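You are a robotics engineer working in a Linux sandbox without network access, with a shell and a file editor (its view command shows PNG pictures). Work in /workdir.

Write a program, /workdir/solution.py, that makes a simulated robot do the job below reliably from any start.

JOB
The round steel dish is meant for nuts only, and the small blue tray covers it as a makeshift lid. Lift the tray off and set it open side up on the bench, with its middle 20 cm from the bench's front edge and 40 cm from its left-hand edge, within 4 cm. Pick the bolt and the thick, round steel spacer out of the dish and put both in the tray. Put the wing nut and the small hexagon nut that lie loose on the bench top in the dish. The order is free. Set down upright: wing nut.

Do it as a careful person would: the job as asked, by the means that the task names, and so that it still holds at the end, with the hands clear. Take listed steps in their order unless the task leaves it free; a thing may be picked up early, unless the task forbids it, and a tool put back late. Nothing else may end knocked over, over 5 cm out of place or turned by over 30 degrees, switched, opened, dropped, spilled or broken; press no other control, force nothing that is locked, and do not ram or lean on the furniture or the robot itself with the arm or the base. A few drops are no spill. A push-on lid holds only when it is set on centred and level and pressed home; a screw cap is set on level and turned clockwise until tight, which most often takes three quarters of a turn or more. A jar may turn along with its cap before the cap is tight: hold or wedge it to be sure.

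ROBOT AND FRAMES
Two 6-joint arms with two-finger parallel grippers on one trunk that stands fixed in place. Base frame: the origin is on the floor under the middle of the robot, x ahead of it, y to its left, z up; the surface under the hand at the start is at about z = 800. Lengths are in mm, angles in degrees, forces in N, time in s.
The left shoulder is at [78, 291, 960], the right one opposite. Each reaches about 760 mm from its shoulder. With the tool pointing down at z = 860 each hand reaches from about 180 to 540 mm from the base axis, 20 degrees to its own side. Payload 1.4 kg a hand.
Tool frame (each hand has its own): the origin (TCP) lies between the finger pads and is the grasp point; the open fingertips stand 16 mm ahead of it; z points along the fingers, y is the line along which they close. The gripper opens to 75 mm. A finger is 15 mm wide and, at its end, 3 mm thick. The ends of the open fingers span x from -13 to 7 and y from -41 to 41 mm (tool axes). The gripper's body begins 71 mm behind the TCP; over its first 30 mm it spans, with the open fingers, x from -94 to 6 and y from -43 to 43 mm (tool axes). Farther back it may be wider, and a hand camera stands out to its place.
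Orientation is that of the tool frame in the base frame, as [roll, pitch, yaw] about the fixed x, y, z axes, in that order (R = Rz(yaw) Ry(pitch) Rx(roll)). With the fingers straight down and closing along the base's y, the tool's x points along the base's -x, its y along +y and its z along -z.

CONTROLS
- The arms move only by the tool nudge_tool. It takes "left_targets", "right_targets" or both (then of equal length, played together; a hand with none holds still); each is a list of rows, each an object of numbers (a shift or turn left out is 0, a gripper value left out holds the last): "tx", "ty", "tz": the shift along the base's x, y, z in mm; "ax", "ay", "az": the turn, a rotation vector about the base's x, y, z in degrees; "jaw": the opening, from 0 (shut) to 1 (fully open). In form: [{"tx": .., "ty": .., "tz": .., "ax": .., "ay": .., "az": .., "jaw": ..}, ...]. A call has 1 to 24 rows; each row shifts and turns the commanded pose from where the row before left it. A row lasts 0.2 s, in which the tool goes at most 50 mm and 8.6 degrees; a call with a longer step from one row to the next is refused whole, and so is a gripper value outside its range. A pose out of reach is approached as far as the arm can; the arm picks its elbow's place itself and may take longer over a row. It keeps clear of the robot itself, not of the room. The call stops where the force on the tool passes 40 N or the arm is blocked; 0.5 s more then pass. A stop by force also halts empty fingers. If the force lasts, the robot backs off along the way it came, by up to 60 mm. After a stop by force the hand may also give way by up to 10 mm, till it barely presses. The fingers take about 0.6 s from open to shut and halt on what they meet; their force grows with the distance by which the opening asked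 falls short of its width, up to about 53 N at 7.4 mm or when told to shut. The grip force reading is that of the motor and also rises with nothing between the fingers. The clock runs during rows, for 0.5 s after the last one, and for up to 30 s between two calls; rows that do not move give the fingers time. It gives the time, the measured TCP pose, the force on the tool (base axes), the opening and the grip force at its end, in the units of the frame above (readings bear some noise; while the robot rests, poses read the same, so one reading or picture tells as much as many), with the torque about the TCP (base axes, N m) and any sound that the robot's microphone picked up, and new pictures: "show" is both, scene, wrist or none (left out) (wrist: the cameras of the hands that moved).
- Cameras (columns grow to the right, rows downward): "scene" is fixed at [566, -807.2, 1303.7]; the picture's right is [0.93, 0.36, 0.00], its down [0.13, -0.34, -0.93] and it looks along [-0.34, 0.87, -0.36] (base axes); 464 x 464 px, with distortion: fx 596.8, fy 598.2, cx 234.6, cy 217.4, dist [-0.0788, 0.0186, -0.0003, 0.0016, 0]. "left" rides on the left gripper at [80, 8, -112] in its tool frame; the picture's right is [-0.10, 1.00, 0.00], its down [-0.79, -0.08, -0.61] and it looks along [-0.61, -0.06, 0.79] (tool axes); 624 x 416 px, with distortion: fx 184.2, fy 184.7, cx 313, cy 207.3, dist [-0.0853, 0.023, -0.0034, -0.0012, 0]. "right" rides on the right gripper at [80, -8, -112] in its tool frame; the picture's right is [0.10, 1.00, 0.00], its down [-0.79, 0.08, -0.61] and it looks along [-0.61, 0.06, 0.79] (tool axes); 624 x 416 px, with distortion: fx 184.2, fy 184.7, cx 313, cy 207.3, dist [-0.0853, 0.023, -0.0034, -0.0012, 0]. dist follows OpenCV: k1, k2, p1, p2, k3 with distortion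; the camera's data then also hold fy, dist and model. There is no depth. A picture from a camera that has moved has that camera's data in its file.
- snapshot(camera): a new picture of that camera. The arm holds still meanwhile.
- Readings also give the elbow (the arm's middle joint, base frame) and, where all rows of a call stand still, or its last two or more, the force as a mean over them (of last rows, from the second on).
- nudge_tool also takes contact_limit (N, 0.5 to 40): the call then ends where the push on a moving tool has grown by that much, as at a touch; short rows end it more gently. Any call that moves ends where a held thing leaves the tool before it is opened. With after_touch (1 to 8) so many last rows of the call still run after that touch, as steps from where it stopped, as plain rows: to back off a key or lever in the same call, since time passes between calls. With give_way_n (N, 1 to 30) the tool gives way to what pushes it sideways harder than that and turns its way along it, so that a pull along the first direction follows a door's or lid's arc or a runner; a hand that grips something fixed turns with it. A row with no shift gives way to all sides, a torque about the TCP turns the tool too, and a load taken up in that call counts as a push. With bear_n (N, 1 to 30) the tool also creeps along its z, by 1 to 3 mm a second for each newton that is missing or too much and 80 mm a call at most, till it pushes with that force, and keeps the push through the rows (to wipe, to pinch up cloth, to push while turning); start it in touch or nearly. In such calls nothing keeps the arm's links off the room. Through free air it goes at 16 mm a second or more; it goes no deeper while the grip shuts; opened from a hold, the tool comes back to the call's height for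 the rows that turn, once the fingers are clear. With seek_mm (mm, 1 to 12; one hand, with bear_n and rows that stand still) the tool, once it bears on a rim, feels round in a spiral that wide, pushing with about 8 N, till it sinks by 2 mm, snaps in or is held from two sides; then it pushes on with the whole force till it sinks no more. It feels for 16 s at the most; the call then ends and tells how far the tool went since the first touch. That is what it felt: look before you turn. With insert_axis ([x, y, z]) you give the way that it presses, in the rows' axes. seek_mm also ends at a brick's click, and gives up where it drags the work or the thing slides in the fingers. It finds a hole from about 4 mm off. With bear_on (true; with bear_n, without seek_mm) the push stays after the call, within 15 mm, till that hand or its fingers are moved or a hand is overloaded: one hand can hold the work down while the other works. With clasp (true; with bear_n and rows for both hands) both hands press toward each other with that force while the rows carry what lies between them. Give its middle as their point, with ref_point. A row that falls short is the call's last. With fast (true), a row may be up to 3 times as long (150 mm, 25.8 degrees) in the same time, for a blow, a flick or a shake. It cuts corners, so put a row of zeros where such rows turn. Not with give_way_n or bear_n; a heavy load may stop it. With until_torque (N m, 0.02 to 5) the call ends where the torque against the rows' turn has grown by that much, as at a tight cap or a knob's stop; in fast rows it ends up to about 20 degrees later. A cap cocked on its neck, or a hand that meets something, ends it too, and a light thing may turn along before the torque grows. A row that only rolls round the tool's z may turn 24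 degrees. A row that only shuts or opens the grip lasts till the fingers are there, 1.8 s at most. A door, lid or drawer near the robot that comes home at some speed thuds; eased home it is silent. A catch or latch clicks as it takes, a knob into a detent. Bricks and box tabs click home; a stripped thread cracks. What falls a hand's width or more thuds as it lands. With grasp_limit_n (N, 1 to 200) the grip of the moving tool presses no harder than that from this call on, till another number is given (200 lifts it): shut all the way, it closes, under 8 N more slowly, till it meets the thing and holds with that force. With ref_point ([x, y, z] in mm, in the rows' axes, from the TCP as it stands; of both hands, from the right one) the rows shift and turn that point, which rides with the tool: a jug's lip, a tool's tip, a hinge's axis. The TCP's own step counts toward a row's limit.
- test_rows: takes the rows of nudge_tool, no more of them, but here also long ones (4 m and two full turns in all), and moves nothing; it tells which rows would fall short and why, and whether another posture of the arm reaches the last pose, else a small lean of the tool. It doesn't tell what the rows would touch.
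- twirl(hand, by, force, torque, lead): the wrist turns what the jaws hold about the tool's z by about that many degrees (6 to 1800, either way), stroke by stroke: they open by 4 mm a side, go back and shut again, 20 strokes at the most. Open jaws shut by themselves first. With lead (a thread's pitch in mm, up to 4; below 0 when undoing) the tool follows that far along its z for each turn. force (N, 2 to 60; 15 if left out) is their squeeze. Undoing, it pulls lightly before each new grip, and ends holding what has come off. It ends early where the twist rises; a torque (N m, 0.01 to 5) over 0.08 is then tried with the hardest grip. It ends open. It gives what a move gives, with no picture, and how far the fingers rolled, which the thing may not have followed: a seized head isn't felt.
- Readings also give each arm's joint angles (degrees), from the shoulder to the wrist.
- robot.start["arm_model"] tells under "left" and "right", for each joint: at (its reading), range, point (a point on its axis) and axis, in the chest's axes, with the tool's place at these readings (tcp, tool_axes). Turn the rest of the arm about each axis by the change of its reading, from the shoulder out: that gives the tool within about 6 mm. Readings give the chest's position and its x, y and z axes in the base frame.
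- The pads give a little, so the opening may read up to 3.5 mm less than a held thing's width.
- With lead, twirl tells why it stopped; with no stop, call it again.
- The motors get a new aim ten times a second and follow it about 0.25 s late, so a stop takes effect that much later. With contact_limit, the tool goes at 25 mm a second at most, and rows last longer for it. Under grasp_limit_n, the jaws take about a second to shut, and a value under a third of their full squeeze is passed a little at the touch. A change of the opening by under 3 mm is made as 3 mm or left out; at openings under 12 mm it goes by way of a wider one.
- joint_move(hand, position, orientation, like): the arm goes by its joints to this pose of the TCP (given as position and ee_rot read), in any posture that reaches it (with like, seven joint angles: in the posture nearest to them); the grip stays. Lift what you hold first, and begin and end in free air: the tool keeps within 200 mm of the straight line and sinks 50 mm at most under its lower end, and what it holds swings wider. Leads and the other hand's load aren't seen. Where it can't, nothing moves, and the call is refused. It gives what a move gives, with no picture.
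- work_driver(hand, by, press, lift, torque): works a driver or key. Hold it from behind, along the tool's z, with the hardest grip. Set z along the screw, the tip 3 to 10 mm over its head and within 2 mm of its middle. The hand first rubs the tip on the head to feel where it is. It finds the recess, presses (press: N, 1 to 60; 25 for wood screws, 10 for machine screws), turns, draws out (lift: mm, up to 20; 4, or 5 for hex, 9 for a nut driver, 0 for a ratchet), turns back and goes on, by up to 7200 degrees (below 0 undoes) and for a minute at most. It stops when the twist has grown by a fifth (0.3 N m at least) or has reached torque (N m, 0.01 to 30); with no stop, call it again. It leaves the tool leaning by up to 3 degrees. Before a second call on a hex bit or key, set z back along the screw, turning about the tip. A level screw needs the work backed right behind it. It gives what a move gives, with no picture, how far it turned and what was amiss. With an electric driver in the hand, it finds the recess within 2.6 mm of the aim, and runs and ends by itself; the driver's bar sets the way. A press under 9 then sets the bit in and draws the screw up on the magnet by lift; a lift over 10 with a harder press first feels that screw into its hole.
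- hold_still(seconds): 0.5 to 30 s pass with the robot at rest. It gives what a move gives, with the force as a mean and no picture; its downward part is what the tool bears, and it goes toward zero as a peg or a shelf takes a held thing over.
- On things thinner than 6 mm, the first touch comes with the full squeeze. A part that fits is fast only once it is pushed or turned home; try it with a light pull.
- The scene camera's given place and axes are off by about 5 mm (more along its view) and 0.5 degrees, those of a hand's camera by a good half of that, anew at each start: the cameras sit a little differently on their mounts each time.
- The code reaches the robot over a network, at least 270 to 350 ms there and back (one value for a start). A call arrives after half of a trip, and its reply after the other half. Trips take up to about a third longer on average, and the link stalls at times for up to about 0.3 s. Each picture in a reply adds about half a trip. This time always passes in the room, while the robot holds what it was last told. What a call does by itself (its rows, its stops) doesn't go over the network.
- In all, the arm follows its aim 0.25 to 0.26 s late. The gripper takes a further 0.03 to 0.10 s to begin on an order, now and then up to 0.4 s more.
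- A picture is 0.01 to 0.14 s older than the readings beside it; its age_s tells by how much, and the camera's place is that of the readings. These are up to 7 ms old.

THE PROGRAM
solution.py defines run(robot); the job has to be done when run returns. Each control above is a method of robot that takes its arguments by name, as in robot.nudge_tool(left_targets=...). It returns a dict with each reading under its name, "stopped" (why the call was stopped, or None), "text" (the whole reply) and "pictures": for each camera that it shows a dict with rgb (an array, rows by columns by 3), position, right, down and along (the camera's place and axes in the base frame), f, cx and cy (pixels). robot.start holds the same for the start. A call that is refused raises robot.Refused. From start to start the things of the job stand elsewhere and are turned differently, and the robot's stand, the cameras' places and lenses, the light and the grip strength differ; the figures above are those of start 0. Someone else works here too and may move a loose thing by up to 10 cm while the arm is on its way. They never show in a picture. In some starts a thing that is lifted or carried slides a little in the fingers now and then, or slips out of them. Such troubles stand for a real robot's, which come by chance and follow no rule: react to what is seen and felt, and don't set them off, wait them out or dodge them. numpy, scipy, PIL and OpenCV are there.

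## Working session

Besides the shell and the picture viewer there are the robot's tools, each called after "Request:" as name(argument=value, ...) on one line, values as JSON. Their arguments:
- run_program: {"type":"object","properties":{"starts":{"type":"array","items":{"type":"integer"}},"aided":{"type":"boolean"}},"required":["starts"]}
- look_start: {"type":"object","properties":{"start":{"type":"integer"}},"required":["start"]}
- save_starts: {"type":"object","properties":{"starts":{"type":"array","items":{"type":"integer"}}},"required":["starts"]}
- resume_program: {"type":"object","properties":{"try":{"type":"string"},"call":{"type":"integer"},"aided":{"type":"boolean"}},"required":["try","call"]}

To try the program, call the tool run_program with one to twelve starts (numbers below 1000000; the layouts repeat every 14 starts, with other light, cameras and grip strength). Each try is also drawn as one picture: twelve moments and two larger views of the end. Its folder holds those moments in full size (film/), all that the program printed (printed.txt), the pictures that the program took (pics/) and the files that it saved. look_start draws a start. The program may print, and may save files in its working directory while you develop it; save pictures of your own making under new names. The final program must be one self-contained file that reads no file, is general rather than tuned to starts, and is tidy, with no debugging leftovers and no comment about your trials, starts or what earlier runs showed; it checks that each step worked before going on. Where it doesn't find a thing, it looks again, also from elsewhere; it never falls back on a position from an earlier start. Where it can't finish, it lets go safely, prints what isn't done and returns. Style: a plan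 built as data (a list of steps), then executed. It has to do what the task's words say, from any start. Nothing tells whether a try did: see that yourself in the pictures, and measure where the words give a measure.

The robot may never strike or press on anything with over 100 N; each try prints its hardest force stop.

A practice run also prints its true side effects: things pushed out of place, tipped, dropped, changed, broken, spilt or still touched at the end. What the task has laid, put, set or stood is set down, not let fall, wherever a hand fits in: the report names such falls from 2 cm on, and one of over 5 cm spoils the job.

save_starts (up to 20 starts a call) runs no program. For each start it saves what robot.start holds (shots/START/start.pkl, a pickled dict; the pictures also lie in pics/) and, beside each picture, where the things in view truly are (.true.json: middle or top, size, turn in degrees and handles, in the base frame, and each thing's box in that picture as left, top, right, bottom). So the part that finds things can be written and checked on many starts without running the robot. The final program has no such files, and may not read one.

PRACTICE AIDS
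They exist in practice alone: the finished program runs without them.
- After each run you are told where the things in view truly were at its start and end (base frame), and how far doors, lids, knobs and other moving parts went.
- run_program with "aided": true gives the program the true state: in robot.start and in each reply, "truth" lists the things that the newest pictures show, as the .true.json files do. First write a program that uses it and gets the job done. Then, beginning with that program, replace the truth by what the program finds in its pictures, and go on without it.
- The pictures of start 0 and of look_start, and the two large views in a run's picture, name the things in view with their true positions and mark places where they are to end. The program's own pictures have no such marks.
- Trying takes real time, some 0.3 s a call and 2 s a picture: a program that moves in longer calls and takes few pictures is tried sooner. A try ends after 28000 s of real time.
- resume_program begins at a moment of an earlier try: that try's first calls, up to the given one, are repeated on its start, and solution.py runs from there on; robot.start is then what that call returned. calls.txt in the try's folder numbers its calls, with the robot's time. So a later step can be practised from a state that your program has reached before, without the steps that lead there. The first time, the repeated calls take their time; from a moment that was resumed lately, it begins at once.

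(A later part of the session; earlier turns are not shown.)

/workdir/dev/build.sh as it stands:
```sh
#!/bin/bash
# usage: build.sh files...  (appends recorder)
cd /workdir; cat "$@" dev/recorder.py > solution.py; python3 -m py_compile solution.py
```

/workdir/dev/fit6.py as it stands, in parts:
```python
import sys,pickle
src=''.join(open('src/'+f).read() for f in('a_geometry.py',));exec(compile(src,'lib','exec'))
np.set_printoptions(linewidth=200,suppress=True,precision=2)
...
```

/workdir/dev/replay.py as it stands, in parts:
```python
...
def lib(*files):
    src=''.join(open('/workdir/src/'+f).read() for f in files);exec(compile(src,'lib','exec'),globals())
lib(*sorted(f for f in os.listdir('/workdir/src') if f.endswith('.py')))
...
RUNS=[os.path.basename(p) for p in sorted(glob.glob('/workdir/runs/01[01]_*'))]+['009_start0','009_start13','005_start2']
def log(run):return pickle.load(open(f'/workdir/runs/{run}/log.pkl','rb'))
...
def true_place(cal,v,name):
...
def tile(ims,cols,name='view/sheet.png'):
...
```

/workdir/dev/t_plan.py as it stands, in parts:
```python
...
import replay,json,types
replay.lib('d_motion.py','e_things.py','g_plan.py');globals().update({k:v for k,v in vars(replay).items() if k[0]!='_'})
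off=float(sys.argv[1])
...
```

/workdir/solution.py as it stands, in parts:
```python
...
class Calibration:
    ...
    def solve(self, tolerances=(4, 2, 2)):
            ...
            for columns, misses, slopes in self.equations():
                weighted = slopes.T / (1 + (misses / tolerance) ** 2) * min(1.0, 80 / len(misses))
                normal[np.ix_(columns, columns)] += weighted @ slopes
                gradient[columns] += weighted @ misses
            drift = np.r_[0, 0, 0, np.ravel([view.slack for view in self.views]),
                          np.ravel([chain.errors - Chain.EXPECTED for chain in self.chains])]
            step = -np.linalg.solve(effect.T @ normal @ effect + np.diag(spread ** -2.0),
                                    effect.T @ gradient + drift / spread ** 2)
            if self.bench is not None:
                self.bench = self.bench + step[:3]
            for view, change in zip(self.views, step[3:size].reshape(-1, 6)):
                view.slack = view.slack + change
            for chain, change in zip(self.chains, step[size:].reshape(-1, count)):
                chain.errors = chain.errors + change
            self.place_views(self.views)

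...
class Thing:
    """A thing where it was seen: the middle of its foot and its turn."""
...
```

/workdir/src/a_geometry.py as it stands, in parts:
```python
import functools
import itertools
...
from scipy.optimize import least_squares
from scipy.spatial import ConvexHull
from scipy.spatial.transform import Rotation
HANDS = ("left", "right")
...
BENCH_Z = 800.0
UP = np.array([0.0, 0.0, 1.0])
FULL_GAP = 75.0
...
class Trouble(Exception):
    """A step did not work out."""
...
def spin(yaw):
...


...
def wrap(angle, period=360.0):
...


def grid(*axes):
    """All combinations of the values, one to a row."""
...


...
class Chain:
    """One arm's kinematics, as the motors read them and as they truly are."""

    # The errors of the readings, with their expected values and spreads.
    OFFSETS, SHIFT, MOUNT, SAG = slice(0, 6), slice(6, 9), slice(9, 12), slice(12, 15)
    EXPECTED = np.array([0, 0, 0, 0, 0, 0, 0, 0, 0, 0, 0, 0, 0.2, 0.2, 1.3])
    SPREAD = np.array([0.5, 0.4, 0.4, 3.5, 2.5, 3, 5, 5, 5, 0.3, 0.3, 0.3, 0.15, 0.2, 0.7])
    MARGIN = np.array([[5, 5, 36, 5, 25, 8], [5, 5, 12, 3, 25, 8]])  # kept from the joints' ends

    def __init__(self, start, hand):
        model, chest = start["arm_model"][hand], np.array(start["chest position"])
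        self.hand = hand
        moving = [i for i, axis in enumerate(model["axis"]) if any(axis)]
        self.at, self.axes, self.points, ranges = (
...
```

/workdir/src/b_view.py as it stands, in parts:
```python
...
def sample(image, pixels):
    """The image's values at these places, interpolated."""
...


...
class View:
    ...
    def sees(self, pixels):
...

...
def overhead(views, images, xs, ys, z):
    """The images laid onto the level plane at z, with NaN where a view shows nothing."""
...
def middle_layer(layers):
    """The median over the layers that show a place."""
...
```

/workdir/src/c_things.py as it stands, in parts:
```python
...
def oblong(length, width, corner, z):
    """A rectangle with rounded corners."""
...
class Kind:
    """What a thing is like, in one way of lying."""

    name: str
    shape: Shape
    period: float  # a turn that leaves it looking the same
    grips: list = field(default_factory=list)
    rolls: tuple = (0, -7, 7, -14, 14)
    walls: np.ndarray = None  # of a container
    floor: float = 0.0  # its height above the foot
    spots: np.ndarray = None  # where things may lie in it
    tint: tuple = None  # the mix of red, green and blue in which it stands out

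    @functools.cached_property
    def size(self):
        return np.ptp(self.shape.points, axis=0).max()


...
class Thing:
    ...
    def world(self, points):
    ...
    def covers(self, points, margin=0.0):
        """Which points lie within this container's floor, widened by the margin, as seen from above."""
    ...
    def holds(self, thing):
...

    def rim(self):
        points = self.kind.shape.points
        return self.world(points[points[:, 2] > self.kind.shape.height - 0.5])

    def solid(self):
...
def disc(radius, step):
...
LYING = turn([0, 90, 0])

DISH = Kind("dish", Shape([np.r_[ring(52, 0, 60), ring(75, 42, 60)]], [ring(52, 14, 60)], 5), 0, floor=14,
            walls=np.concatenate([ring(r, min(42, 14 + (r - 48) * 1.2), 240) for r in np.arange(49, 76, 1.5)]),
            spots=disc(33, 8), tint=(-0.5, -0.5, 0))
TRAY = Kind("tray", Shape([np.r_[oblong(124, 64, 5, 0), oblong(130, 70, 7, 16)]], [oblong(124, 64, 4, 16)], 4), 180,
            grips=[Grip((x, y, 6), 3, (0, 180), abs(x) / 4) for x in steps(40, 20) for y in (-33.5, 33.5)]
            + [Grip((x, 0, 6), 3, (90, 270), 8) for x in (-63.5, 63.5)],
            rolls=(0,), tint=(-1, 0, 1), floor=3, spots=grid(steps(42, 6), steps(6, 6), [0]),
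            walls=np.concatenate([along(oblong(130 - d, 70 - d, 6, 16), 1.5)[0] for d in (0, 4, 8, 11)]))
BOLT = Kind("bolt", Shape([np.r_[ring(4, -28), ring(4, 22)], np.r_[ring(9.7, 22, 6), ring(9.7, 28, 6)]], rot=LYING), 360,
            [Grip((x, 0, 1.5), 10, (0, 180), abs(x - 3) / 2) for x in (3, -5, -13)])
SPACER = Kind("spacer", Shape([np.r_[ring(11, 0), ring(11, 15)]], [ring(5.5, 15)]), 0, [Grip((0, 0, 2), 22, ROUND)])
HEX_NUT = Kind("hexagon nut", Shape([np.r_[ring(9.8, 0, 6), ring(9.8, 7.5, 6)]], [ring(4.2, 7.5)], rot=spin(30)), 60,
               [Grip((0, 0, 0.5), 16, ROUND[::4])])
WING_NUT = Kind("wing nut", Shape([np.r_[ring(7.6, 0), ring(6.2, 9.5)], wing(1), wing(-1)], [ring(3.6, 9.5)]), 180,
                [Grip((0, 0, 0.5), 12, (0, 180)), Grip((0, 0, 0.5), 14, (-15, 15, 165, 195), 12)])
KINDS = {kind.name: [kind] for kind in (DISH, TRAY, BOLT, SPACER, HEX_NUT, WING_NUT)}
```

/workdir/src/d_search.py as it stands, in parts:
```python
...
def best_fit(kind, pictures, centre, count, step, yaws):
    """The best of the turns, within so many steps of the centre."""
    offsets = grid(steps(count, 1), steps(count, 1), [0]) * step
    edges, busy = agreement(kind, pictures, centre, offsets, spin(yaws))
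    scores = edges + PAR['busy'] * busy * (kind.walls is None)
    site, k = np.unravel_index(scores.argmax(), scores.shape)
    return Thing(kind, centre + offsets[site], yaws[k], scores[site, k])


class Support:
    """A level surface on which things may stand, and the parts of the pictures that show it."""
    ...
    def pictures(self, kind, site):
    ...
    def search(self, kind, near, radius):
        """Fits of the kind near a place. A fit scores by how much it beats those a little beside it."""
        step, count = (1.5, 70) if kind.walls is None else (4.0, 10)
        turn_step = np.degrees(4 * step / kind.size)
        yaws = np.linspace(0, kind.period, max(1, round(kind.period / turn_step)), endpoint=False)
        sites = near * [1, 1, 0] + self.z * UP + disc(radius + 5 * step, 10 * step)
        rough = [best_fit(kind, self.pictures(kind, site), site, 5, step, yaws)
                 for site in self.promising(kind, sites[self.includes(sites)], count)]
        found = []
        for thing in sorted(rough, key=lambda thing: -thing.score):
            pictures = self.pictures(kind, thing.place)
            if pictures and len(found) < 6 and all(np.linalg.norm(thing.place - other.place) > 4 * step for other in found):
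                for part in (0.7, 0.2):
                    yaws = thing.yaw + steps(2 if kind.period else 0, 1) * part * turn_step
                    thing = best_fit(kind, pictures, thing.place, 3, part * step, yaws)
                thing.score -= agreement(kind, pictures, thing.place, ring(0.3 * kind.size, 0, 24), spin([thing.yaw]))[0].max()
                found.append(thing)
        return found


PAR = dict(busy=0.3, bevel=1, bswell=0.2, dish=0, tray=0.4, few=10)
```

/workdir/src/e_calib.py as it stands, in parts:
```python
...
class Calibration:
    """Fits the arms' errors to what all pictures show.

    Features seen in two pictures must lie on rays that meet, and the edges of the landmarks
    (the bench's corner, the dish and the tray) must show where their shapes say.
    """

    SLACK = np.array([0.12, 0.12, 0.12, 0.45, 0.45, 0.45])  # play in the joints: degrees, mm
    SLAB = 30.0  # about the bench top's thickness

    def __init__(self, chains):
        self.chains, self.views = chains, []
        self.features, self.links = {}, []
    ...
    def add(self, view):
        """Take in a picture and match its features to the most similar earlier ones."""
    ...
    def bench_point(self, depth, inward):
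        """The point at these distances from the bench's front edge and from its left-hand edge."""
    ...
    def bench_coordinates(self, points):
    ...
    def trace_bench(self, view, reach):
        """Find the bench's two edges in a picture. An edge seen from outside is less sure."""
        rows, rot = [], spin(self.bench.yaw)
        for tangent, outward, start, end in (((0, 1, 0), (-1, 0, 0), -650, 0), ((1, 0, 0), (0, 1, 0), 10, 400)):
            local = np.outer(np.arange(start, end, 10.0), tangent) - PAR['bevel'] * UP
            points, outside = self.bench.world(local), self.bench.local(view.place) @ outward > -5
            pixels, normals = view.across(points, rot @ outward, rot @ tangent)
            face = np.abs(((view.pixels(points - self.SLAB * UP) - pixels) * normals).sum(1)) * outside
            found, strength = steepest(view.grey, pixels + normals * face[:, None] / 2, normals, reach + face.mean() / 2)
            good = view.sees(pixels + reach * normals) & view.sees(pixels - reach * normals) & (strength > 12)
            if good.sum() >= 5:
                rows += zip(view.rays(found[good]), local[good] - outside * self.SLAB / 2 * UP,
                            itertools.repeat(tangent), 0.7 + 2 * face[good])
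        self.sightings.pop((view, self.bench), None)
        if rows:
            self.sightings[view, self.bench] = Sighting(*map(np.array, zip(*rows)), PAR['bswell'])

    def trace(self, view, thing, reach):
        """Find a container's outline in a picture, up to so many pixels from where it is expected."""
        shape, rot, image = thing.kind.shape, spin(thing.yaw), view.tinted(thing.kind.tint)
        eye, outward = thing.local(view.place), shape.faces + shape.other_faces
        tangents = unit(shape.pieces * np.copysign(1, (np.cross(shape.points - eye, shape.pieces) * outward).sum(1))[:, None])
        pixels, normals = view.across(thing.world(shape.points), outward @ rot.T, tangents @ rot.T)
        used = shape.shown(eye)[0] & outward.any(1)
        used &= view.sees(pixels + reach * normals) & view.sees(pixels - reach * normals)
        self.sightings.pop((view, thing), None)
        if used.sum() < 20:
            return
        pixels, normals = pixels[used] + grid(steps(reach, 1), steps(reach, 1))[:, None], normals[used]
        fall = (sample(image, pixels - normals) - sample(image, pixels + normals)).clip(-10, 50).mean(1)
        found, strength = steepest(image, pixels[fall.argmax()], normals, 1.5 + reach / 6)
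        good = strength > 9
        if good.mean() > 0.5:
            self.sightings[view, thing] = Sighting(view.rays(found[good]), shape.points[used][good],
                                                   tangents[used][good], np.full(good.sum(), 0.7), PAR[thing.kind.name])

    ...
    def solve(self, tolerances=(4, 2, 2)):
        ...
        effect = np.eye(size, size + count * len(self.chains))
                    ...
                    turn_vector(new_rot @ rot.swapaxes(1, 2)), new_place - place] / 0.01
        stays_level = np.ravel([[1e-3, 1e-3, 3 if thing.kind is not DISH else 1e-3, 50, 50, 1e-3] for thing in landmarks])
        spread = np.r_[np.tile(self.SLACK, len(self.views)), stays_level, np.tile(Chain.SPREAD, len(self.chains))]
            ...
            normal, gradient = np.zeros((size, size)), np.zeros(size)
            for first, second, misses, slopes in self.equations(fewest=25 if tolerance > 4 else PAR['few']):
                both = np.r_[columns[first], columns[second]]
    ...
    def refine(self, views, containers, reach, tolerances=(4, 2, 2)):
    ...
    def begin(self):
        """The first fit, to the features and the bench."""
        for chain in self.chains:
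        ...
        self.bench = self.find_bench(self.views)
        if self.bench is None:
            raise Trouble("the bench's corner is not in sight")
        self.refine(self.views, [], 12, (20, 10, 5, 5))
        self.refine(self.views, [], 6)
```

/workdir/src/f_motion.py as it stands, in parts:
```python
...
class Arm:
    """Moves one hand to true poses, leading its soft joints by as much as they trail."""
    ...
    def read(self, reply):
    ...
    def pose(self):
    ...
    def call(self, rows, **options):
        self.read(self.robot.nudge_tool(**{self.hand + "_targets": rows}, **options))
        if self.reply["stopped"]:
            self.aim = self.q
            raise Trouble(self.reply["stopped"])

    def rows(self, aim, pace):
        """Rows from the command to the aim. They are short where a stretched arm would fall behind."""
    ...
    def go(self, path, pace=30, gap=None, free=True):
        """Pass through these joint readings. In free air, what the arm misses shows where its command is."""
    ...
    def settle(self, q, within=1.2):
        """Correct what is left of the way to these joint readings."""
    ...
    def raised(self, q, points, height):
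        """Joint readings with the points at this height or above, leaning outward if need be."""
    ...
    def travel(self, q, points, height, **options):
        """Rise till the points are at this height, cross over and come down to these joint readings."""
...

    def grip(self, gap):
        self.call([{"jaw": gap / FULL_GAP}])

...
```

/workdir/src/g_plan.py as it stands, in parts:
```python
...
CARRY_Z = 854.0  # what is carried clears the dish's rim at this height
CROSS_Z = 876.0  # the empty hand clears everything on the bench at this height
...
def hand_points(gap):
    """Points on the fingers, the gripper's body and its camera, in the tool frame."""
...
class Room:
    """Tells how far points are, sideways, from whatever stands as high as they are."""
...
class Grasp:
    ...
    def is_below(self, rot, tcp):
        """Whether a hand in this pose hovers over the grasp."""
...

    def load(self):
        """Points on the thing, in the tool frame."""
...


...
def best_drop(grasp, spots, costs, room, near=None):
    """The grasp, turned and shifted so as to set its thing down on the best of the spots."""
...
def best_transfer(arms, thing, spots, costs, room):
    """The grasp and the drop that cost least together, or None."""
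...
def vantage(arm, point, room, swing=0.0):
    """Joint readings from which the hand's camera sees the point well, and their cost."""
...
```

View /workdir/view/sheet.png

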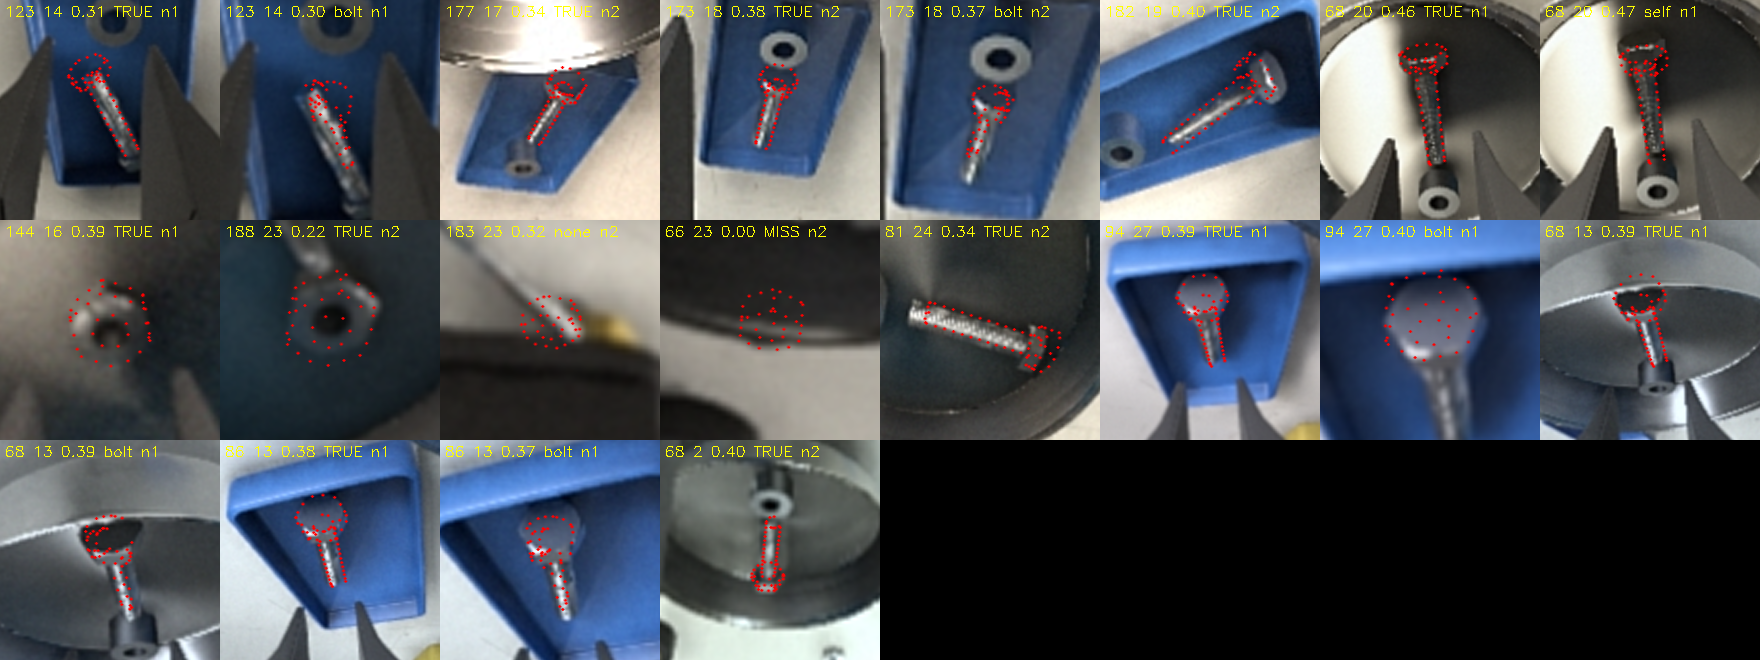

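```bash
cd /workdir && python3 - <<'EOF'
import re
def sub(p,*pairs):
    p='/workdir/src/'+p;s=open(p).read()
    for a,b in zip(pairs[::2],pairs[1::2]):
        assert a in s,(p,a);s=s.replace(a,b)
    open(p,'w').write(s)
sub('a_geometry.py',"np.array([0, 0, 0, 0, 0, 0, 0, 0, 0, 0, 0, 0, 0.2, 0.2, 1.3])","np.array([0, -0.3, 0, 0, 0, 0, 0, 0, 2, 0, 0, 0, 0.3, 0.2, 1.3])")
sub('c_things.py','''    name: str
    shape: Shape
    period: float  # a turn that leaves it looking the same
''','''    shape: Shape
    period: float  # a turn that leaves it looking the same
    par: float  # the score of a good fit
''',
'Kind("dish", Shape','Kind(Shape','Kind("tray", Shape','Kind(Shape','Kind("bolt", Shape','Kind(Shape','Kind("spacer", Shape','Kind(Shape','Kind("hexagon nut", Shape','Kind(Shape','Kind("wing nut", Shape','Kind(Shape',
'5), 0, floor=14','5), 0, 0.38, floor=14','4), 180,\n','4), 180, 0.55,\n','rot=LYING), 360,','rot=LYING), 360, 0.5,','15)]), 0, [Grip','15)]), 0, 0.7, [Grip','rot=spin(30)), 60,','rot=spin(30)), 60, 0.62,','9.5)]), 180,','9.5)]), 180, 0.63,',
'oblong(124, 64, 5, 0)','oblong(125, 65, 5, 0)',
'KINDS = {kind.name: [kind] for kind in (DISH, TRAY, BOLT, SPACER, HEX_NUT, WING_NUT)}',
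'''CONTAINERS = {"dish": [DISH], "tray": [TRAY]}
PARTS = {"bolt": [BOLT], "spacer": [SPACER], "hexagon nut": [HEX_NUT], "wing nut": [WING_NUT]}
KINDS = {**CONTAINERS, **PARTS}  # each thing's ways of lying, the proper one first''',
'''    def rim(self):''','''    def overlaps(self, other):
        """Whether the middle of either part lies on the other one."""
        return any(np.linalg.norm((a.solid() - b.place)[:, :2], axis=1).min() < 6.5 for a, b in ((self, other), (other, self)))

    def rim(self):''')
sub('d_search.py',"PAR['busy'] * busy","0.3 * busy",'''                found.append(thing)
        return found


PAR = dict(busy=0.3, bevel=1, bswell=0.2, dish=0, tray=0.4, few=10)
''','''                thing.score /= kind.par
                found.append(thing)
        return [thing for thing in found if np.linalg.norm((thing.place - near)[:2]) < radius]

    def has_rival(self, thing, kinds):
        """Whether one of these kinds fits better where the thing was found."""
        return any(rival.score > thing.score and rival.overlaps(thing)
                   for kind in kinds for rival in self.search(kind, thing.place, max(kind.size, thing.kind.size) / 2))


def find_clutter(views, floor, things):
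    """Points on the large, dark or coloured things that stand on these level points of the bench."""
    heights = np.arange(5.0, 60, 6)
    points = floor[..., None, :] + heights[:, None] * UP
    seen, foreign = np.zeros((2,) + points.shape[:-1])
    for view in views:
        below = view.pixels(floor.reshape(-1, 3))
        colour = np.percentile(sample(view.rgb, below[view.sees(below)]), 70, axis=0)
        pixels = view.pixels(points)
        shown = view.sees(pixels)
        seen += shown
        foreign += shown * sample(((view.rgb / colour).min(2) < 0.45).astype(np.float32), pixels)
    filled = (seen >= 2) & (foreign > 0.7 * seen)
    for thing in things:
        filled &= ~thing.covers(points, 36 if thing.kind is DISH else 12)
    labels, _ = ndimage.label(filled)
    return points[filled & (np.bincount(labels.ravel())[labels] > 200)]

''')
sub('e_calib.py',"- PAR['bevel'] * UP","- UP","PAR['bswell']","0.2","PAR[thing.kind.name]","0.4","else PAR['few']","else 10",
"3 if thing.kind is not DISH else 1e-3","3","(the bench's corner, the dish and the tray)","(the bench's corner and the tray)")
sub('f_motion.py','''        self.read(self.robot.nudge_tool(**{self.hand + "_targets": rows}, **options))
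''','''        try:
            self.read(self.robot.nudge_tool(**{self.hand + "_targets": rows}, **options))
        except self.robot.Refused as refusal:
            self.aim = self.q
            raise Trouble(str(refusal)) from refusal
''')
sub('g_plan.py','''    def load(self):''','''    def is_holding(self):
        return max(0.6, self.grip.width - 5) < self.arm.gap < self.grip.width + 4

    def load(self):''')
EOF
cat > src/h_job.py <<'EOF'
# ---------------------------------------------------------------- the job


@dataclass(frozen=True)
class Step:
    """Take a thing and set it down in a container, or on the bench at a mark."""

    thing: str
    out_of: str = None
    into: str = None
    mark: tuple = None  # from the bench's front edge and from its left-hand edge
    needs: "Step" = None

    def __str__(self):
        return f"the {self.thing} into the {self.into}" if self.into else f"the {self.thing} onto the bench"


UNCOVER = Step("tray", mark=(200, 400))
PLAN = [
    UNCOVER,
    Step("bolt", out_of="dish", into="tray", needs=UNCOVER),
    Step("spacer", out_of="dish", into="tray", needs=UNCOVER),
    Step("hexagon nut", into="dish", needs=UNCOVER),
    Step("wing nut", into="dish", needs=UNCOVER),
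]

# Stances: reach, degrees inward, height, the camera's turn outward and the lean.
PARK = (270, -25, 990, 0, 0)
SURVEYS = [
    [(280, 20, 990, 20, 0), (260, 30, 970, 30, 0), (380, 25, 930, -70, 0),
     (380, 25, 930, 60, 0), (490, 20, 930, 0, 25), (260, 25, 930, 25, 0)],
    [(260, 0, 990, 40, 0), (340, 10, 960, -40, 0), (420, 0, 950, 50, 10), (300, 15, 950, 0, 0)],
]
HOVER = 28.0  # the last look at a thing is taken from this far above the grasp
PRESS = 5.0  # the soft arm is sent this far beyond a surface, to be sure of reaching it
SURE, LIKELY = 0.72, 0.55  # the scores needed to find a thing anew, and where it is expected
ATTEMPTS = 4


class Job:
    def __init__(self, robot):
        self.arms = [Arm(robot, hand) for hand in HANDS]
        self.arm = None  # the one over the bench
        self.held = None  # the grasp by which it holds a thing
        self.calibration = Calibration([arm.chain for arm in self.arms])
        self.things, self.clutter = {}, np.zeros((0, 3))

    # ------------------------------------------------------------ moving and looking

    def room(self, without=None):
        solids = [thing.solid() for name, thing in self.things.items() if name != without]
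        return Room(np.concatenate([self.clutter] + solids), self.calibration)

    def park(self):
        if self.arm:
            self.arm.travel(self.arm.stance(*PARK), hand_points(FULL_GAP), CROSS_Z + 20, gap=FULL_GAP)
        self.arm = None

    def bring(self, arm, q, gap):
        """Bring an empty hand to these joint readings, with the other one out of the way."""
        if arm is not self.arm:
            self.park()
        self.arm = arm
        arm.travel(q, hand_points(FULL_GAP), CROSS_Z, gap=gap)

    def landmarks(self):
        """The tray serves as a measure once it has been seen to stand level."""
        return [thing for thing in self.things.values() if thing.kind is TRAY and thing.score > LIKELY]

    def look(self):
        view = self.arm.look()
        self.calibration.add(view)
        self.calibration.refine([view], self.landmarks(), 6, (5, 4))
        self.calibration.refine([view], self.landmarks(), 3, (3, 2))
        return view

    def inspect(self, point, swings=(-30, 30)):
        """Pictures of a place from several sides."""
        room, views = self.room(), []
        for swing in swings:
            options = [(*vantage(arm, point, room, swing), arm) for arm in self.arms]
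            q, cost, arm = min(options, key=lambda option: option[1] - 25 * (option[2] is self.arm))
            if np.isfinite(cost):
                self.bring(arm, q, FULL_GAP)
                views.append(self.look())
        return views

    def survey(self):
        """Look over the bench with both hands, and learn the arms' errors from the pictures."""
        calibration, views = self.calibration, self.calibration.views
        for arm in self.arms:
            arm.go([arm.stance(*PARK)], gap=FULL_GAP)
        for stances in SURVEYS:
            for self.arm in self.arms:
                for stance in stances:
                    self.arm.go([self.arm.stance(*stance)], pace=25)
                    self.arm.rest()
                    calibration.add(self.arm.look())
                self.arm.go([self.arm.stance(*stances[0]), self.arm.stance(*PARK)])
            self.arm = None
            if calibration.begin() and self.spot("tray", views, calibration.bench_point(235, 300), 450):
                break
        else:
            raise Trouble("the bench's corner and the tray are not both in sight")
        for reach, tolerances in ((10, (20, 10, 5, 5)), (5, (4, 2, 2)), (3, (4, 2, 2))):
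            calibration.refine(views, self.landmarks(), reach, tolerances)
        for name in ("dish", "wing nut", "hexagon nut"):
            self.spot(name, views, calibration.bench_point(235, 300), 450)
        floor = calibration.bench_point(*np.meshgrid(np.arange(6.0, 480, 3), np.arange(6.0, 700, 3)))
        self.clutter = find_clutter(views, floor, self.containers())

    # ------------------------------------------------------------ finding things

    def containers(self, without=None):
        return [self.things[name] for name in CONTAINERS if name in self.things and name != without]

    def is_open_bench(self, points, without=None):
        depth, inward = self.calibration.bench_coordinates(points).T
        free = (depth > 0) & (depth < 470) & (inward > 0) & (inward < 750)
        for container in self.containers(without):
            free &= ~container.covers(points) | (container.place[2] > BENCH_Z + 20) | (without == "tray")
        if len(self.clutter):
            free &= KDTree(self.clutter[:, :2]).query(points[:, :2])[0] > 4
        return free

    def supports(self, name, views):
        """Whatever the thing may stand on."""
        containers, on_bench = self.containers(name), functools.partial(self.is_open_bench, without=name)
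        yield Support(BENCH_Z, on_bench, views, hidden_by=containers)
        if name == "tray":
            yield Support(BENCH_Z + DISH.shape.height, on_bench, views)
        for container in containers if name in PARTS else ():
            above = [other for other in containers if other.place[2] > container.place[2]]
            yield Support(container.place[2] + container.kind.floor, container.covers, views, container.rim(), above)

    def spot(self, name, views, near, radius, least=SURE, level=None):
        """Search the pictures for a thing about a place, and tell whether it was found."""
        supports = [support for support in self.supports(name, views) if level is None or abs(support.z - level) < 1]
        found = [(thing, support) for support in supports for kind in KINDS[name]
                 for thing in support.search(kind, near, radius) if thing.score > least]
        rivals = [kinds[0] for other, kinds in PARTS.items() if other != name and name in PARTS]
        for thing, support in sorted(found, key=lambda pair: -pair[0].score):
            if not support.has_rival(thing, rivals):
                if not any(known.kind is thing.kind and np.linalg.norm(known.place - thing.place) < 3
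                           for known in self.landmarks()):
                    self.things[name] = thing
                return True
        return False

    def confirm(self, name, views):
        """Whether the pictures show the thing about where it is thought to be."""
        thing = self.things.get(name)
        return thing is not None and self.spot(name, views, thing.place, 18, LIKELY, thing.place[2])

    def seek(self, name, *likely):
        """Look for a thing at likely places, in the dish and the tray, and then all over the bench."""
        places = [*likely] + [container.place for container in self.containers(name)]
        places += list(self.calibration.bench_point(*grid((100, 270), (100, 300, 500)).T))
        self.things.pop(name, None)
        for count, place in enumerate(places):
            views = self.inspect(place, (-30, 30) if count != 1 else (-50, 0, 50))
            if views and self.spot(name, views, place, 170):
                return
        raise Trouble(f"the {name} is not in sight")

    def locate(self, name, views, near):
        """Find a thing in these pictures of a place, or else go and seek it."""
        if not (views and (self.confirm(name, views) or self.spot(name, views, near, 130))):
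            self.seek(name, near)

    def look_into(self, container, names):
        if container not in self.things:
            self.seek(container)
        views = self.inspect(self.things[container].place)
        for name in (container, *names):
            self.locate(name, views, self.things[container].place)

    # ------------------------------------------------------------ picking and placing

    def target(self, step):
        return self.things[step.into].place if step.into else self.calibration.bench_point(*step.mark)

    def spots(self, step):
        """Where the thing may be set down, and what each spot costs."""
        if step.into:
            container = self.things[step.into]
            offsets = container.kind.spots
            leaves_room = 0.3 * np.abs(np.linalg.norm(offsets, axis=1) - 24)
            return container.world(offsets + container.kind.floor * UP), leaves_room
        offsets = disc(18, 6)
        return self.target(step) + offsets, 0.8 * np.linalg.norm(offsets, axis=1)

    def is_done(self, step):
        thing = self.things.get(step.thing)
        if thing is None or thing.kind is not KINDS[step.thing][0]:
            return False
        if step.into:
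            return step.into in self.things and self.things[step.into].holds(thing)
        return np.linalg.norm(thing.place - self.target(step)) < 30

    def check_hold(self):
        if not self.held.is_holding():
            raise Trouble("the fingers do not hold it")

    def pick(self, step):
        """Hover over the thing till a look from there confirms it, then take it."""
        name, hovering = step.thing, False
        for _ in range(6):
            transfer = best_transfer(self.arms, self.things[name], *self.spots(step), self.room(without=name))
            if transfer is None:
                raise Trouble("there is no clear way")
            grasp = transfer[0]
            if hovering and grasp.arm is self.arm and grasp.is_below(*self.arm.pose()):
                break
            self.bring(grasp.arm, grasp.q(HOVER), grasp.gap)
            view = self.look()
            hovering = self.confirm(name, [view])
            if not hovering:
                self.locate(name, [view], grasp.thing.place)
        else:
            raise Trouble("it does not stay where it is seen")
        arm = self.arm
        arm.go([grasp.q(HOVER - 5)], pace=8, gap=grasp.gap)
        arm.settle(grasp.q(HOVER - 5))
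        arm.go([grasp.q(3)], pace=5, free=False)
        arm.go([grasp.q(-PRESS if name in PARTS else 0)], pace=3, free=False)
        arm.grip(0)
        self.held = grasp
        self.check_hold()
        del self.things[name]
        arm.go([grasp.q(20)], pace=5)
        self.check_hold()

    def carry(self, drop):
        points = np.r_[hand_points(self.held.gap), self.held.load()]
        self.arm.travel(drop.q(max(20, CARRY_Z - drop.thing.place[2])), points, CARRY_Z, pace=20)
        self.check_hold()

    def set_down(self, drop):
        arm = self.arm
        arm.go([drop.q(20)], pace=10)
        arm.settle(drop.q(20), within=2)
        arm.go([drop.q(-3)], pace=4, free=False)
        self.check_hold()
        arm.grip(drop.gap)
        self.held = None
        arm.go([drop.q(HOVER + 10)], pace=8)

    def place(self, step):
        """Carry the held thing over its spot, look once more, set it down and see that it is there."""
        drop = None
        for _ in range(3):
            new = best_drop(self.held, *self.spots(step), self.room(), drop)
            if not np.isfinite(new.cost):
                raise Trouble("there is no room for it")
            settled, drop = drop is not None and np.linalg.norm(new.tcp - drop.tcp) < 12, new
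            if settled:
                break
            self.carry(drop)
            if step.into:
                views = [self.look()]
                if not self.confirm(step.into, views):
                    self.spot(step.into, views, self.target(step), 130)
        self.set_down(drop)
        self.things[step.thing] = drop.thing
        self.locate(step.thing, [self.look()], drop.thing.place)

    def let_go(self):
        """Put a held thing back where it was taken, open the fingers a little and lift them clear."""
        if self.held and self.held.is_holding():
            with contextlib.suppress(Trouble):
                if not self.held.is_below(*self.arm.pose()):
                    self.carry(self.held)
                self.set_down(self.held)
        self.held = None
        if self.arm:
            self.arm.grip(min(FULL_GAP, self.arm.gap + 12))
            self.arm.go([self.arm.raised(self.arm.q, hand_points(self.arm.gap), CARRY_Z + 10)], pace=8)

    def carry_out(self, step, plan):
        if step.out_of and step.thing not in self.things:
            self.look_into(step.out_of, [other.thing for other in plan
                                         if other.out_of == step.out_of and other.thing not in self.things])
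        for _ in range(ATTEMPTS):
            for name in filter(None, (step.into, step.thing)):
                if name not in self.things:
                    self.seek(name)
            if self.is_done(step):
                return
            taken_from = self.things[step.thing].place
            try:
                self.pick(step)
                self.place(step)
            except Trouble as trouble:
                print(f"Moving {step}: {trouble}")
                below = self.arm.pose()[1] * [1, 1, 0] + BENCH_Z * UP if self.arm else taken_from
                self.let_go()
                self.seek(step.thing, below, taken_from)

    def work(self, plan):
        """Do the steps, then look at everything again; repeat for what does not hold."""
        self.survey()
        for _ in range(3):
            for step in plan:
                if step.needs is None or self.is_done(step.needs):
                    try:
                        self.carry_out(step, plan)
                    except Trouble as trouble:
                        print(f"Moving {step}: {trouble}")
                        self.let_go()
            for container in ("tray", "dish"):
                self.look_into(container, [step.thing for step in plan if step.into == container and self.is_done(step)])
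            if all(map(self.is_done, plan)):
                break


def run(robot):
    job = Job(robot)
    for action in (functools.partial(job.work, PLAN), job.let_go, job.park):
        try:
            action()
        except Trouble as trouble:
            print(f"Stopped: {trouble}")
    undone = [str(step) for step in PLAN if not job.is_done(step)]
    print("Not done: " + "; ".join(undone) if undone else "All done.")
EOF
python3 - <<'EOF'
def sub(p,*pairs):
    p='/workdir/src/'+p;s=open(p).read()
    for a,b in zip(pairs[::2],pairs[1::2]):
        assert a in s,(p,a);s=s.replace(a,b)
    open(p,'w').write(s)
sub('a_geometry.py',"import functools","import contextlib\nimport functools","import ConvexHull","import ConvexHull, KDTree")
sub('f_motion.py','''    def grip(self, gap):''','''    def rest(self):
        self.call([{"tx": 0.0}] * 2)

    def grip(self, gap):''')
sub('e_calib.py','''        if self.bench is None:
            raise Trouble("the bench's corner is not in sight")
        self.refine(self.views, [], 12, (20, 10, 5, 5))
        self.refine(self.views, [], 6)
''','''        if self.bench is not None:
            self.refine(self.views, [], 12, (20, 10, 5, 5))
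            self.refine(self.views, [], 6)
        return self.bench is not None
''','"""The first fit, to the features and the bench."""','"""The first fit, to the features and the bench. Tells whether the bench was found."""')
EOF
cat > dev/recorder.py <<'EOF'


# ---- development recorder
import pickle, time, traceback
LOG = []
TRUE_NAME={'tray':'fuse tray','dish':'steel parts dish','bolt':'bolt','spacer':'steel spacer','hexagon nut':'nut','wing nut':'wing nut'}
TRUTH = {}
class Recorder:
    def __init__(s, robot):
        s._r = robot; s.start = robot.start; s.Refused = robot.Refused
        LOG.append(('start', {}, robot.start)); s._keep(robot.start)
    def _keep(s, r):
        for t in r.get('truth', []) or []:
            TRUTH[(t['name'], 'centre' in t)] = t
    def __getattr__(s, name):
        f = getattr(s._r, name)
        def g(**kw):
            r = f(**kw); LOG.append((name, kw, r)); s._keep(r); return r
        return g
def note(*a):
    LOG.append(('note', {}, a))
_spot = Job.spot
def spot(s, name, views, near, radius, least=SURE, level=None):
    t0 = time.process_time(); ok = _spot(s, name, views, near, radius, least, level); t = s.things.get(name)
    txt = f'spot {name} n{len(views)} r{radius} ' + (f'{t.score:.2f} k{KINDS[name].index(t.kind)} {t.place.round()} {t.yaw:.0f}' if ok else f'NOT near {np.round(near)}')
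    if ok and (TRUE_NAME[name], True) in TRUTH and ('workbench top', False) in TRUTH:
        T = TRUTH[TRUE_NAME[name], True]; top = TRUTH['workbench top', False]['top']
        p = s.calibration.bench.world(np.r_[T['centre'][:2], T['foot_top_z'][0]] - [top[0] - 260, top[1] + 300, 800])
        txt += f" err {(t.place - p).round(1)} {wrap(t.yaw - T['yaw'] - s.calibration.bench.yaw, min(180, t.kind.period)) if t.kind.period else 0:.0f} tilt {T['tilt']}"
    note(txt + f' {time.process_time() - t0:.1f}s'); return ok
Job.spot = spot
_pick = Job.pick
def pick(s, step):
    try: _pick(s, step)
    finally:
        g = s.held
        if g: note('pick', step.thing, g.arm.hand, Rotation.from_matrix(g.rot @ np.diag([-1, 1, -1.])).as_euler('ZYX', degrees=True).round(), g.grip.at, 'open', g.gap, 'gap', s.arm.gap, 'cost %.0f' % g.cost)
Job.pick = pick
_run = run
def run(robot):
    np.set_printoptions(linewidth=200, suppress=True, precision=2)
    try:
        _run(Recorder(robot))
    except Exception:
        traceback.print_exc()
    finally:
        pickle.dump(LOG, open('log.pkl', 'wb'))
EOF
cd dev && cat > t_surv.py <<'EOF'
# replay the survey of the real Job on a log
from replay import *
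import replay
from multiprocessing import Pool
class Fake:
    class Refused(Exception):pass
    def __init__(s,L):s.start=L[0][2];s.L=[x for x in L[1:] if x[0]!='note'];s.i=0;s.last=s.start
    def nudge_tool(s,**k):
        while s.L[s.i][0]!='snapshot':s.last=s.L[s.i][2];s.i+=1
        return s.last
    def snapshot(s,camera):s.nudge_tool();s.i+=1;return s.L[s.i-1][2]
def one(run):
    L=log(run);f=Fake(L);job=Job(f);t0=time.time();job.survey();cal=job.calibration;T={}
    for n,k,r in L[:50]:
        if n!='note':
            for t in r.get('truth',[]):T.setdefault((t['name'],'centre' in t),t)
    for v in cal.views:v.truth=T
    out=run+' %.0fs'%(time.time()-t0)
    for n,t in job.things.items():out+=' | %s %.2f %s'%(n[:4],t.score,(t.place-true_place(cal,cal.views[0],n)[0])[:2].round(1))
    xs,ys=np.arange(150.,850,2),np.arange(-500.,360,2)
    im=np.dstack([np.nan_to_num(middle_layer(overhead(cal.views,[v.rgb[...,c].astype(np.float32) for v in cal.views],xs,ys,805))) for c in(2,1,0)]).astype(np.uint8)
    for p in job.clutter[np.argsort(job.clutter[:,2])]:im[int((p[0]-150)/2),int((p[1]+500)/2)]=(0,int(min(255,(p[2]-800)*5)),255)
    return out,im[::-1,::-1]
if __name__=='__main__':
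    with Pool(2) as p:R=p.map(one,sys.argv[1:] or RUNS[:12],1)
    for r in R:print(r[0])
    tile([r[1] for r in R],4)
EOF
export OMP_NUM_THREADS=1 OPENBLAS_NUM_THREADS=1; time python3 t_surv.py
```

```text
010_start14 22s | tray 1.23 [-0.3  0.6] | dish 0.92 [1.5 2.2] | wing 1.01 [-0.1 -0.7] | hexa 1.11 [ 0.3 -0.9]
010_start15 24s | tray 0.79 [-0.2  0.7] | dish 1.15 [ 0.3 -1.8] | wing 1.04 [-0.2 -0.5] | hexa 1.25 [-0.2 -0.5]
010_start17 21s | tray 1.14 [-0.9  1.6] | dish 1.29 [-0.4  4.5] | wing 1.32 [-0.1 -0.4] | hexa 1.25 [-0.1  0.1]
010_start18 21s | tray 0.97 [-0.6  0.1] | dish 1.15 [0.4 0.4] | wing 1.39 [-0.6 -0.1] | hexa 1.17 [-0.5 -0.6]
010_start19 21s | tray 1.04 [-2.3  1.9] | dish 0.83 [0.4 4.9] | wing 1.29 [-1.3  0.1] | hexa 1.19 [-1.2 -0.1]
010_start20 22s | tray 1.14 [-0.5  0.6] | dish 0.73 [0.8 1.6] | wing 1.15 [-0.4  0.1] | hexa 1.20 [-0.7 -1.6]
011_start16 24s | tray 1.07 [-0.8  0.7] | dish 1.36 [0.7 2. ] | wing 1.04 [ 0.5 -1.1] | hexa 1.08 [-0.  -0.8]
011_start21 23s | tray 1.11 [-0.6  0.9] | dish 0.87 [ 7.3 -9.7] | wing 1.30 [ 0.8 -0.5] | hexa 1.33 [ 0.2 -0.6]
011_start22 22s | tray 1.16 [-0.2  1.6] | dish 1.21 [2. 2.] | wing 1.16 [-0.2  0.2] | hexa 1.26 [ 0.6 -0.2]
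011_start23 21s | tray 1.05 [-1.4  1.7] | dish 1.24 [0.2 0.1] | wing 1.02 [ 0.  -0.2] | hexa 0.89 [-1.  -0.7]
011_start24 21s | tray 1.25 [-1.1  2.5] | dish 1.26 [1.3 5.4] | wing 1.12 [-0.3  0.4] | hexa 1.17 [-0.7  0.1]
011_start25 22s | tray 1.18 [-1.7  0.6] | dish 1.13 [0.8 3. ] | wing 1.36 [-0.2 -0.5] | hexa 1.47 [ 0.3 -0.3]
real	2m18.465s
user	4m11.617s
sys	0m12.085s
```

View /workdir/view/sheet.png

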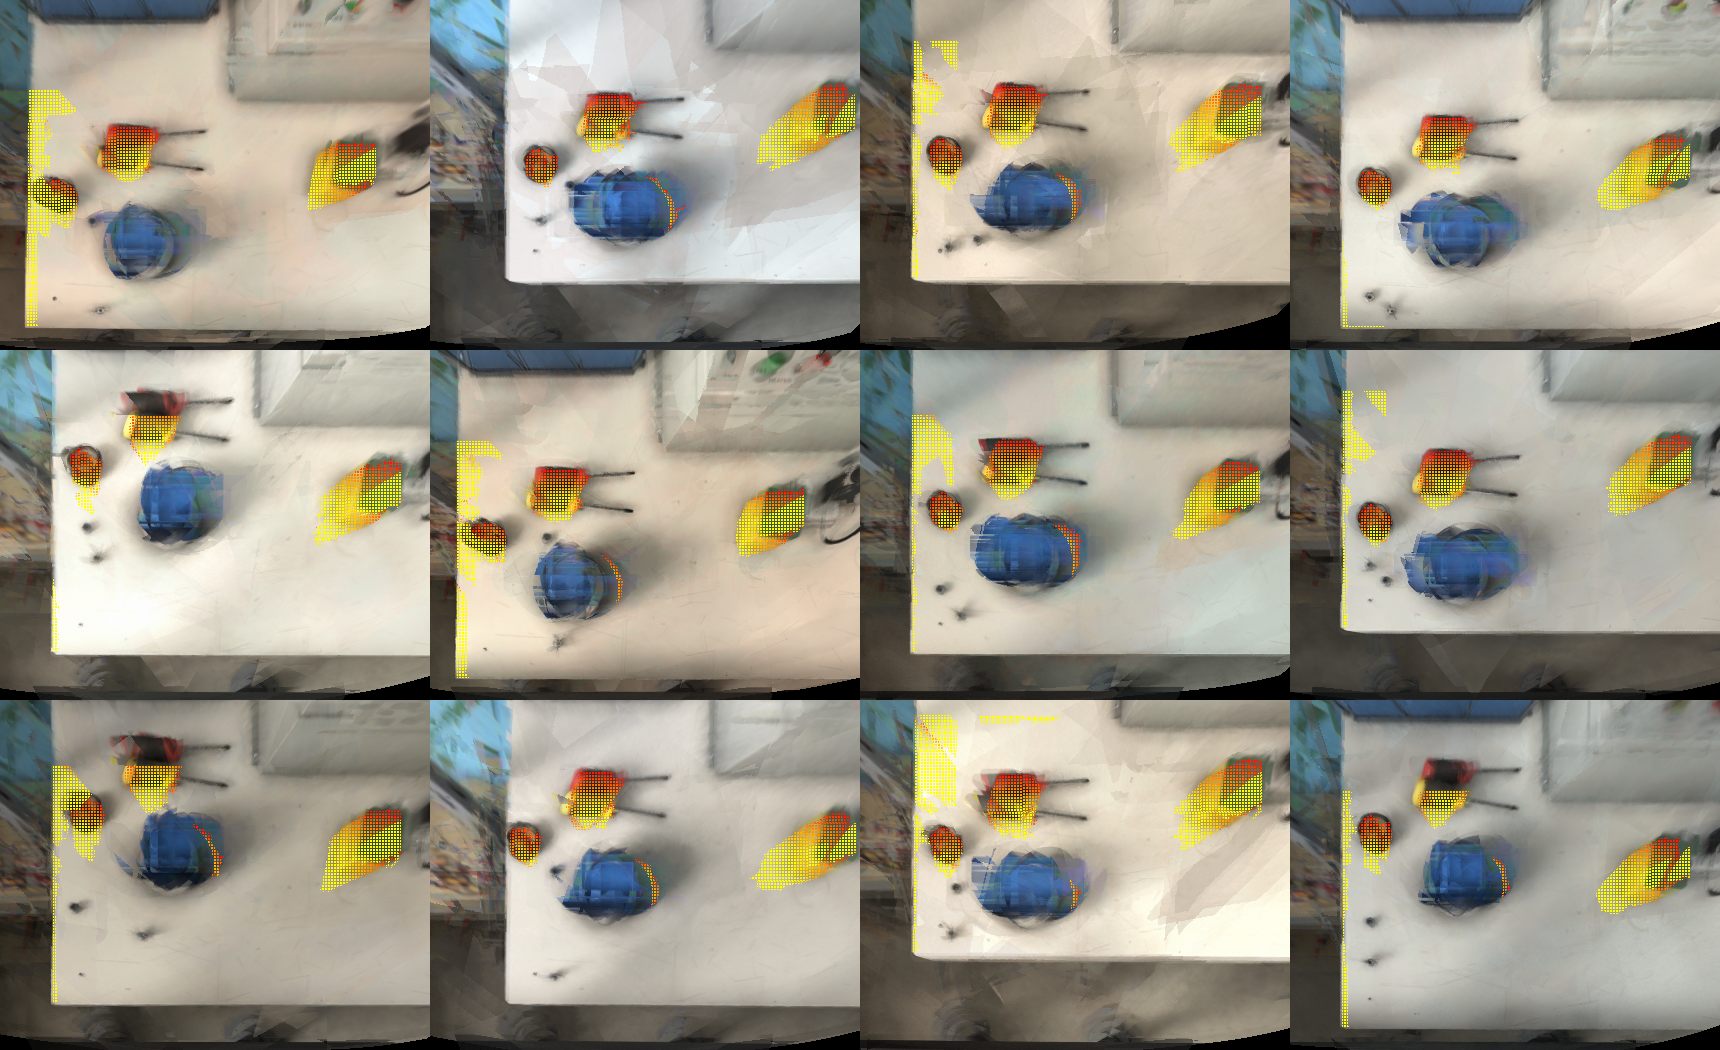

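```bash
cd /workdir && cat > dev/sub.py <<'EOF'
def sub(p,*pairs):
    p='/workdir/src/'+p;s=open(p).read()
    for a,b in zip(pairs[::2],pairs[1::2]):
        assert s.count(a)==1,(p,a,s.count(a));s=s.replace(a,b)
    open(p,'w').write(s)
EOF
cd dev && python3 - <<'EOF'
from sub import sub
sub('d_search.py','''    filled = (seen >= 2) & (foreign > 0.7 * seen)
    for thing in things:
        filled &= ~thing.covers(points, 36 if thing.kind is DISH else 12)
    labels, _ = ndimage.label(filled)
    return points[filled & (np.bincount(labels.ravel())[labels] > 200)]
''','''    filled = np.logical_and.accumulate((seen >= 2) & (foreign > 0.7 * seen), axis=-1)
    for thing in things:
        filled &= ~thing.covers(points, 30)
    return points[filled & ndimage.binary_opening(filled[..., 0], np.ones((8, 8)))[..., None]]
''')
sub('h_job.py','''        for name in ("dish", "wing nut", "hexagon nut"):
            self.spot(name, views, calibration.bench_point(235, 300), 450)
''','''        if self.things["tray"].place[2] > BENCH_Z + 20:
            self.things["dish"] = Thing(DISH, self.things["tray"].place * [1, 1, 0] + BENCH_Z * UP, 0.0)
        for name in ("dish", "wing nut", "hexagon nut"):
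            if name not in self.things:
                self.spot(name, views, calibration.bench_point(235, 300), 450)
''')
EOF
cat > notes.py <<'EOF'
import sys,pickle,glob,numpy as np
np.set_printoptions(linewidth=200,suppress=True,precision=1)
for p in sorted(glob.glob(f'/workdir/runs/{sys.argv[1]}/log.pkl')):
    print('##',p.split('/')[-2]);L=pickle.load(open(p,'rb'))
    for i,(n,k,r) in enumerate(L):
        if n=='note':
            s=' '.join(map(str,r)).replace('  ',' ').replace('. ',' ').replace('.]',']').replace('[ ','[')
            if len(sys.argv)<3 or any(w in s for w in sys.argv[2:]):print(i,s)
        elif r.get('stopped'):print(i,'STOP',r['stopped'][:90])
EOF
cd .. && dev/build.sh src/*.py && wc -l solution.py
```

```text
1438 solution.py
```

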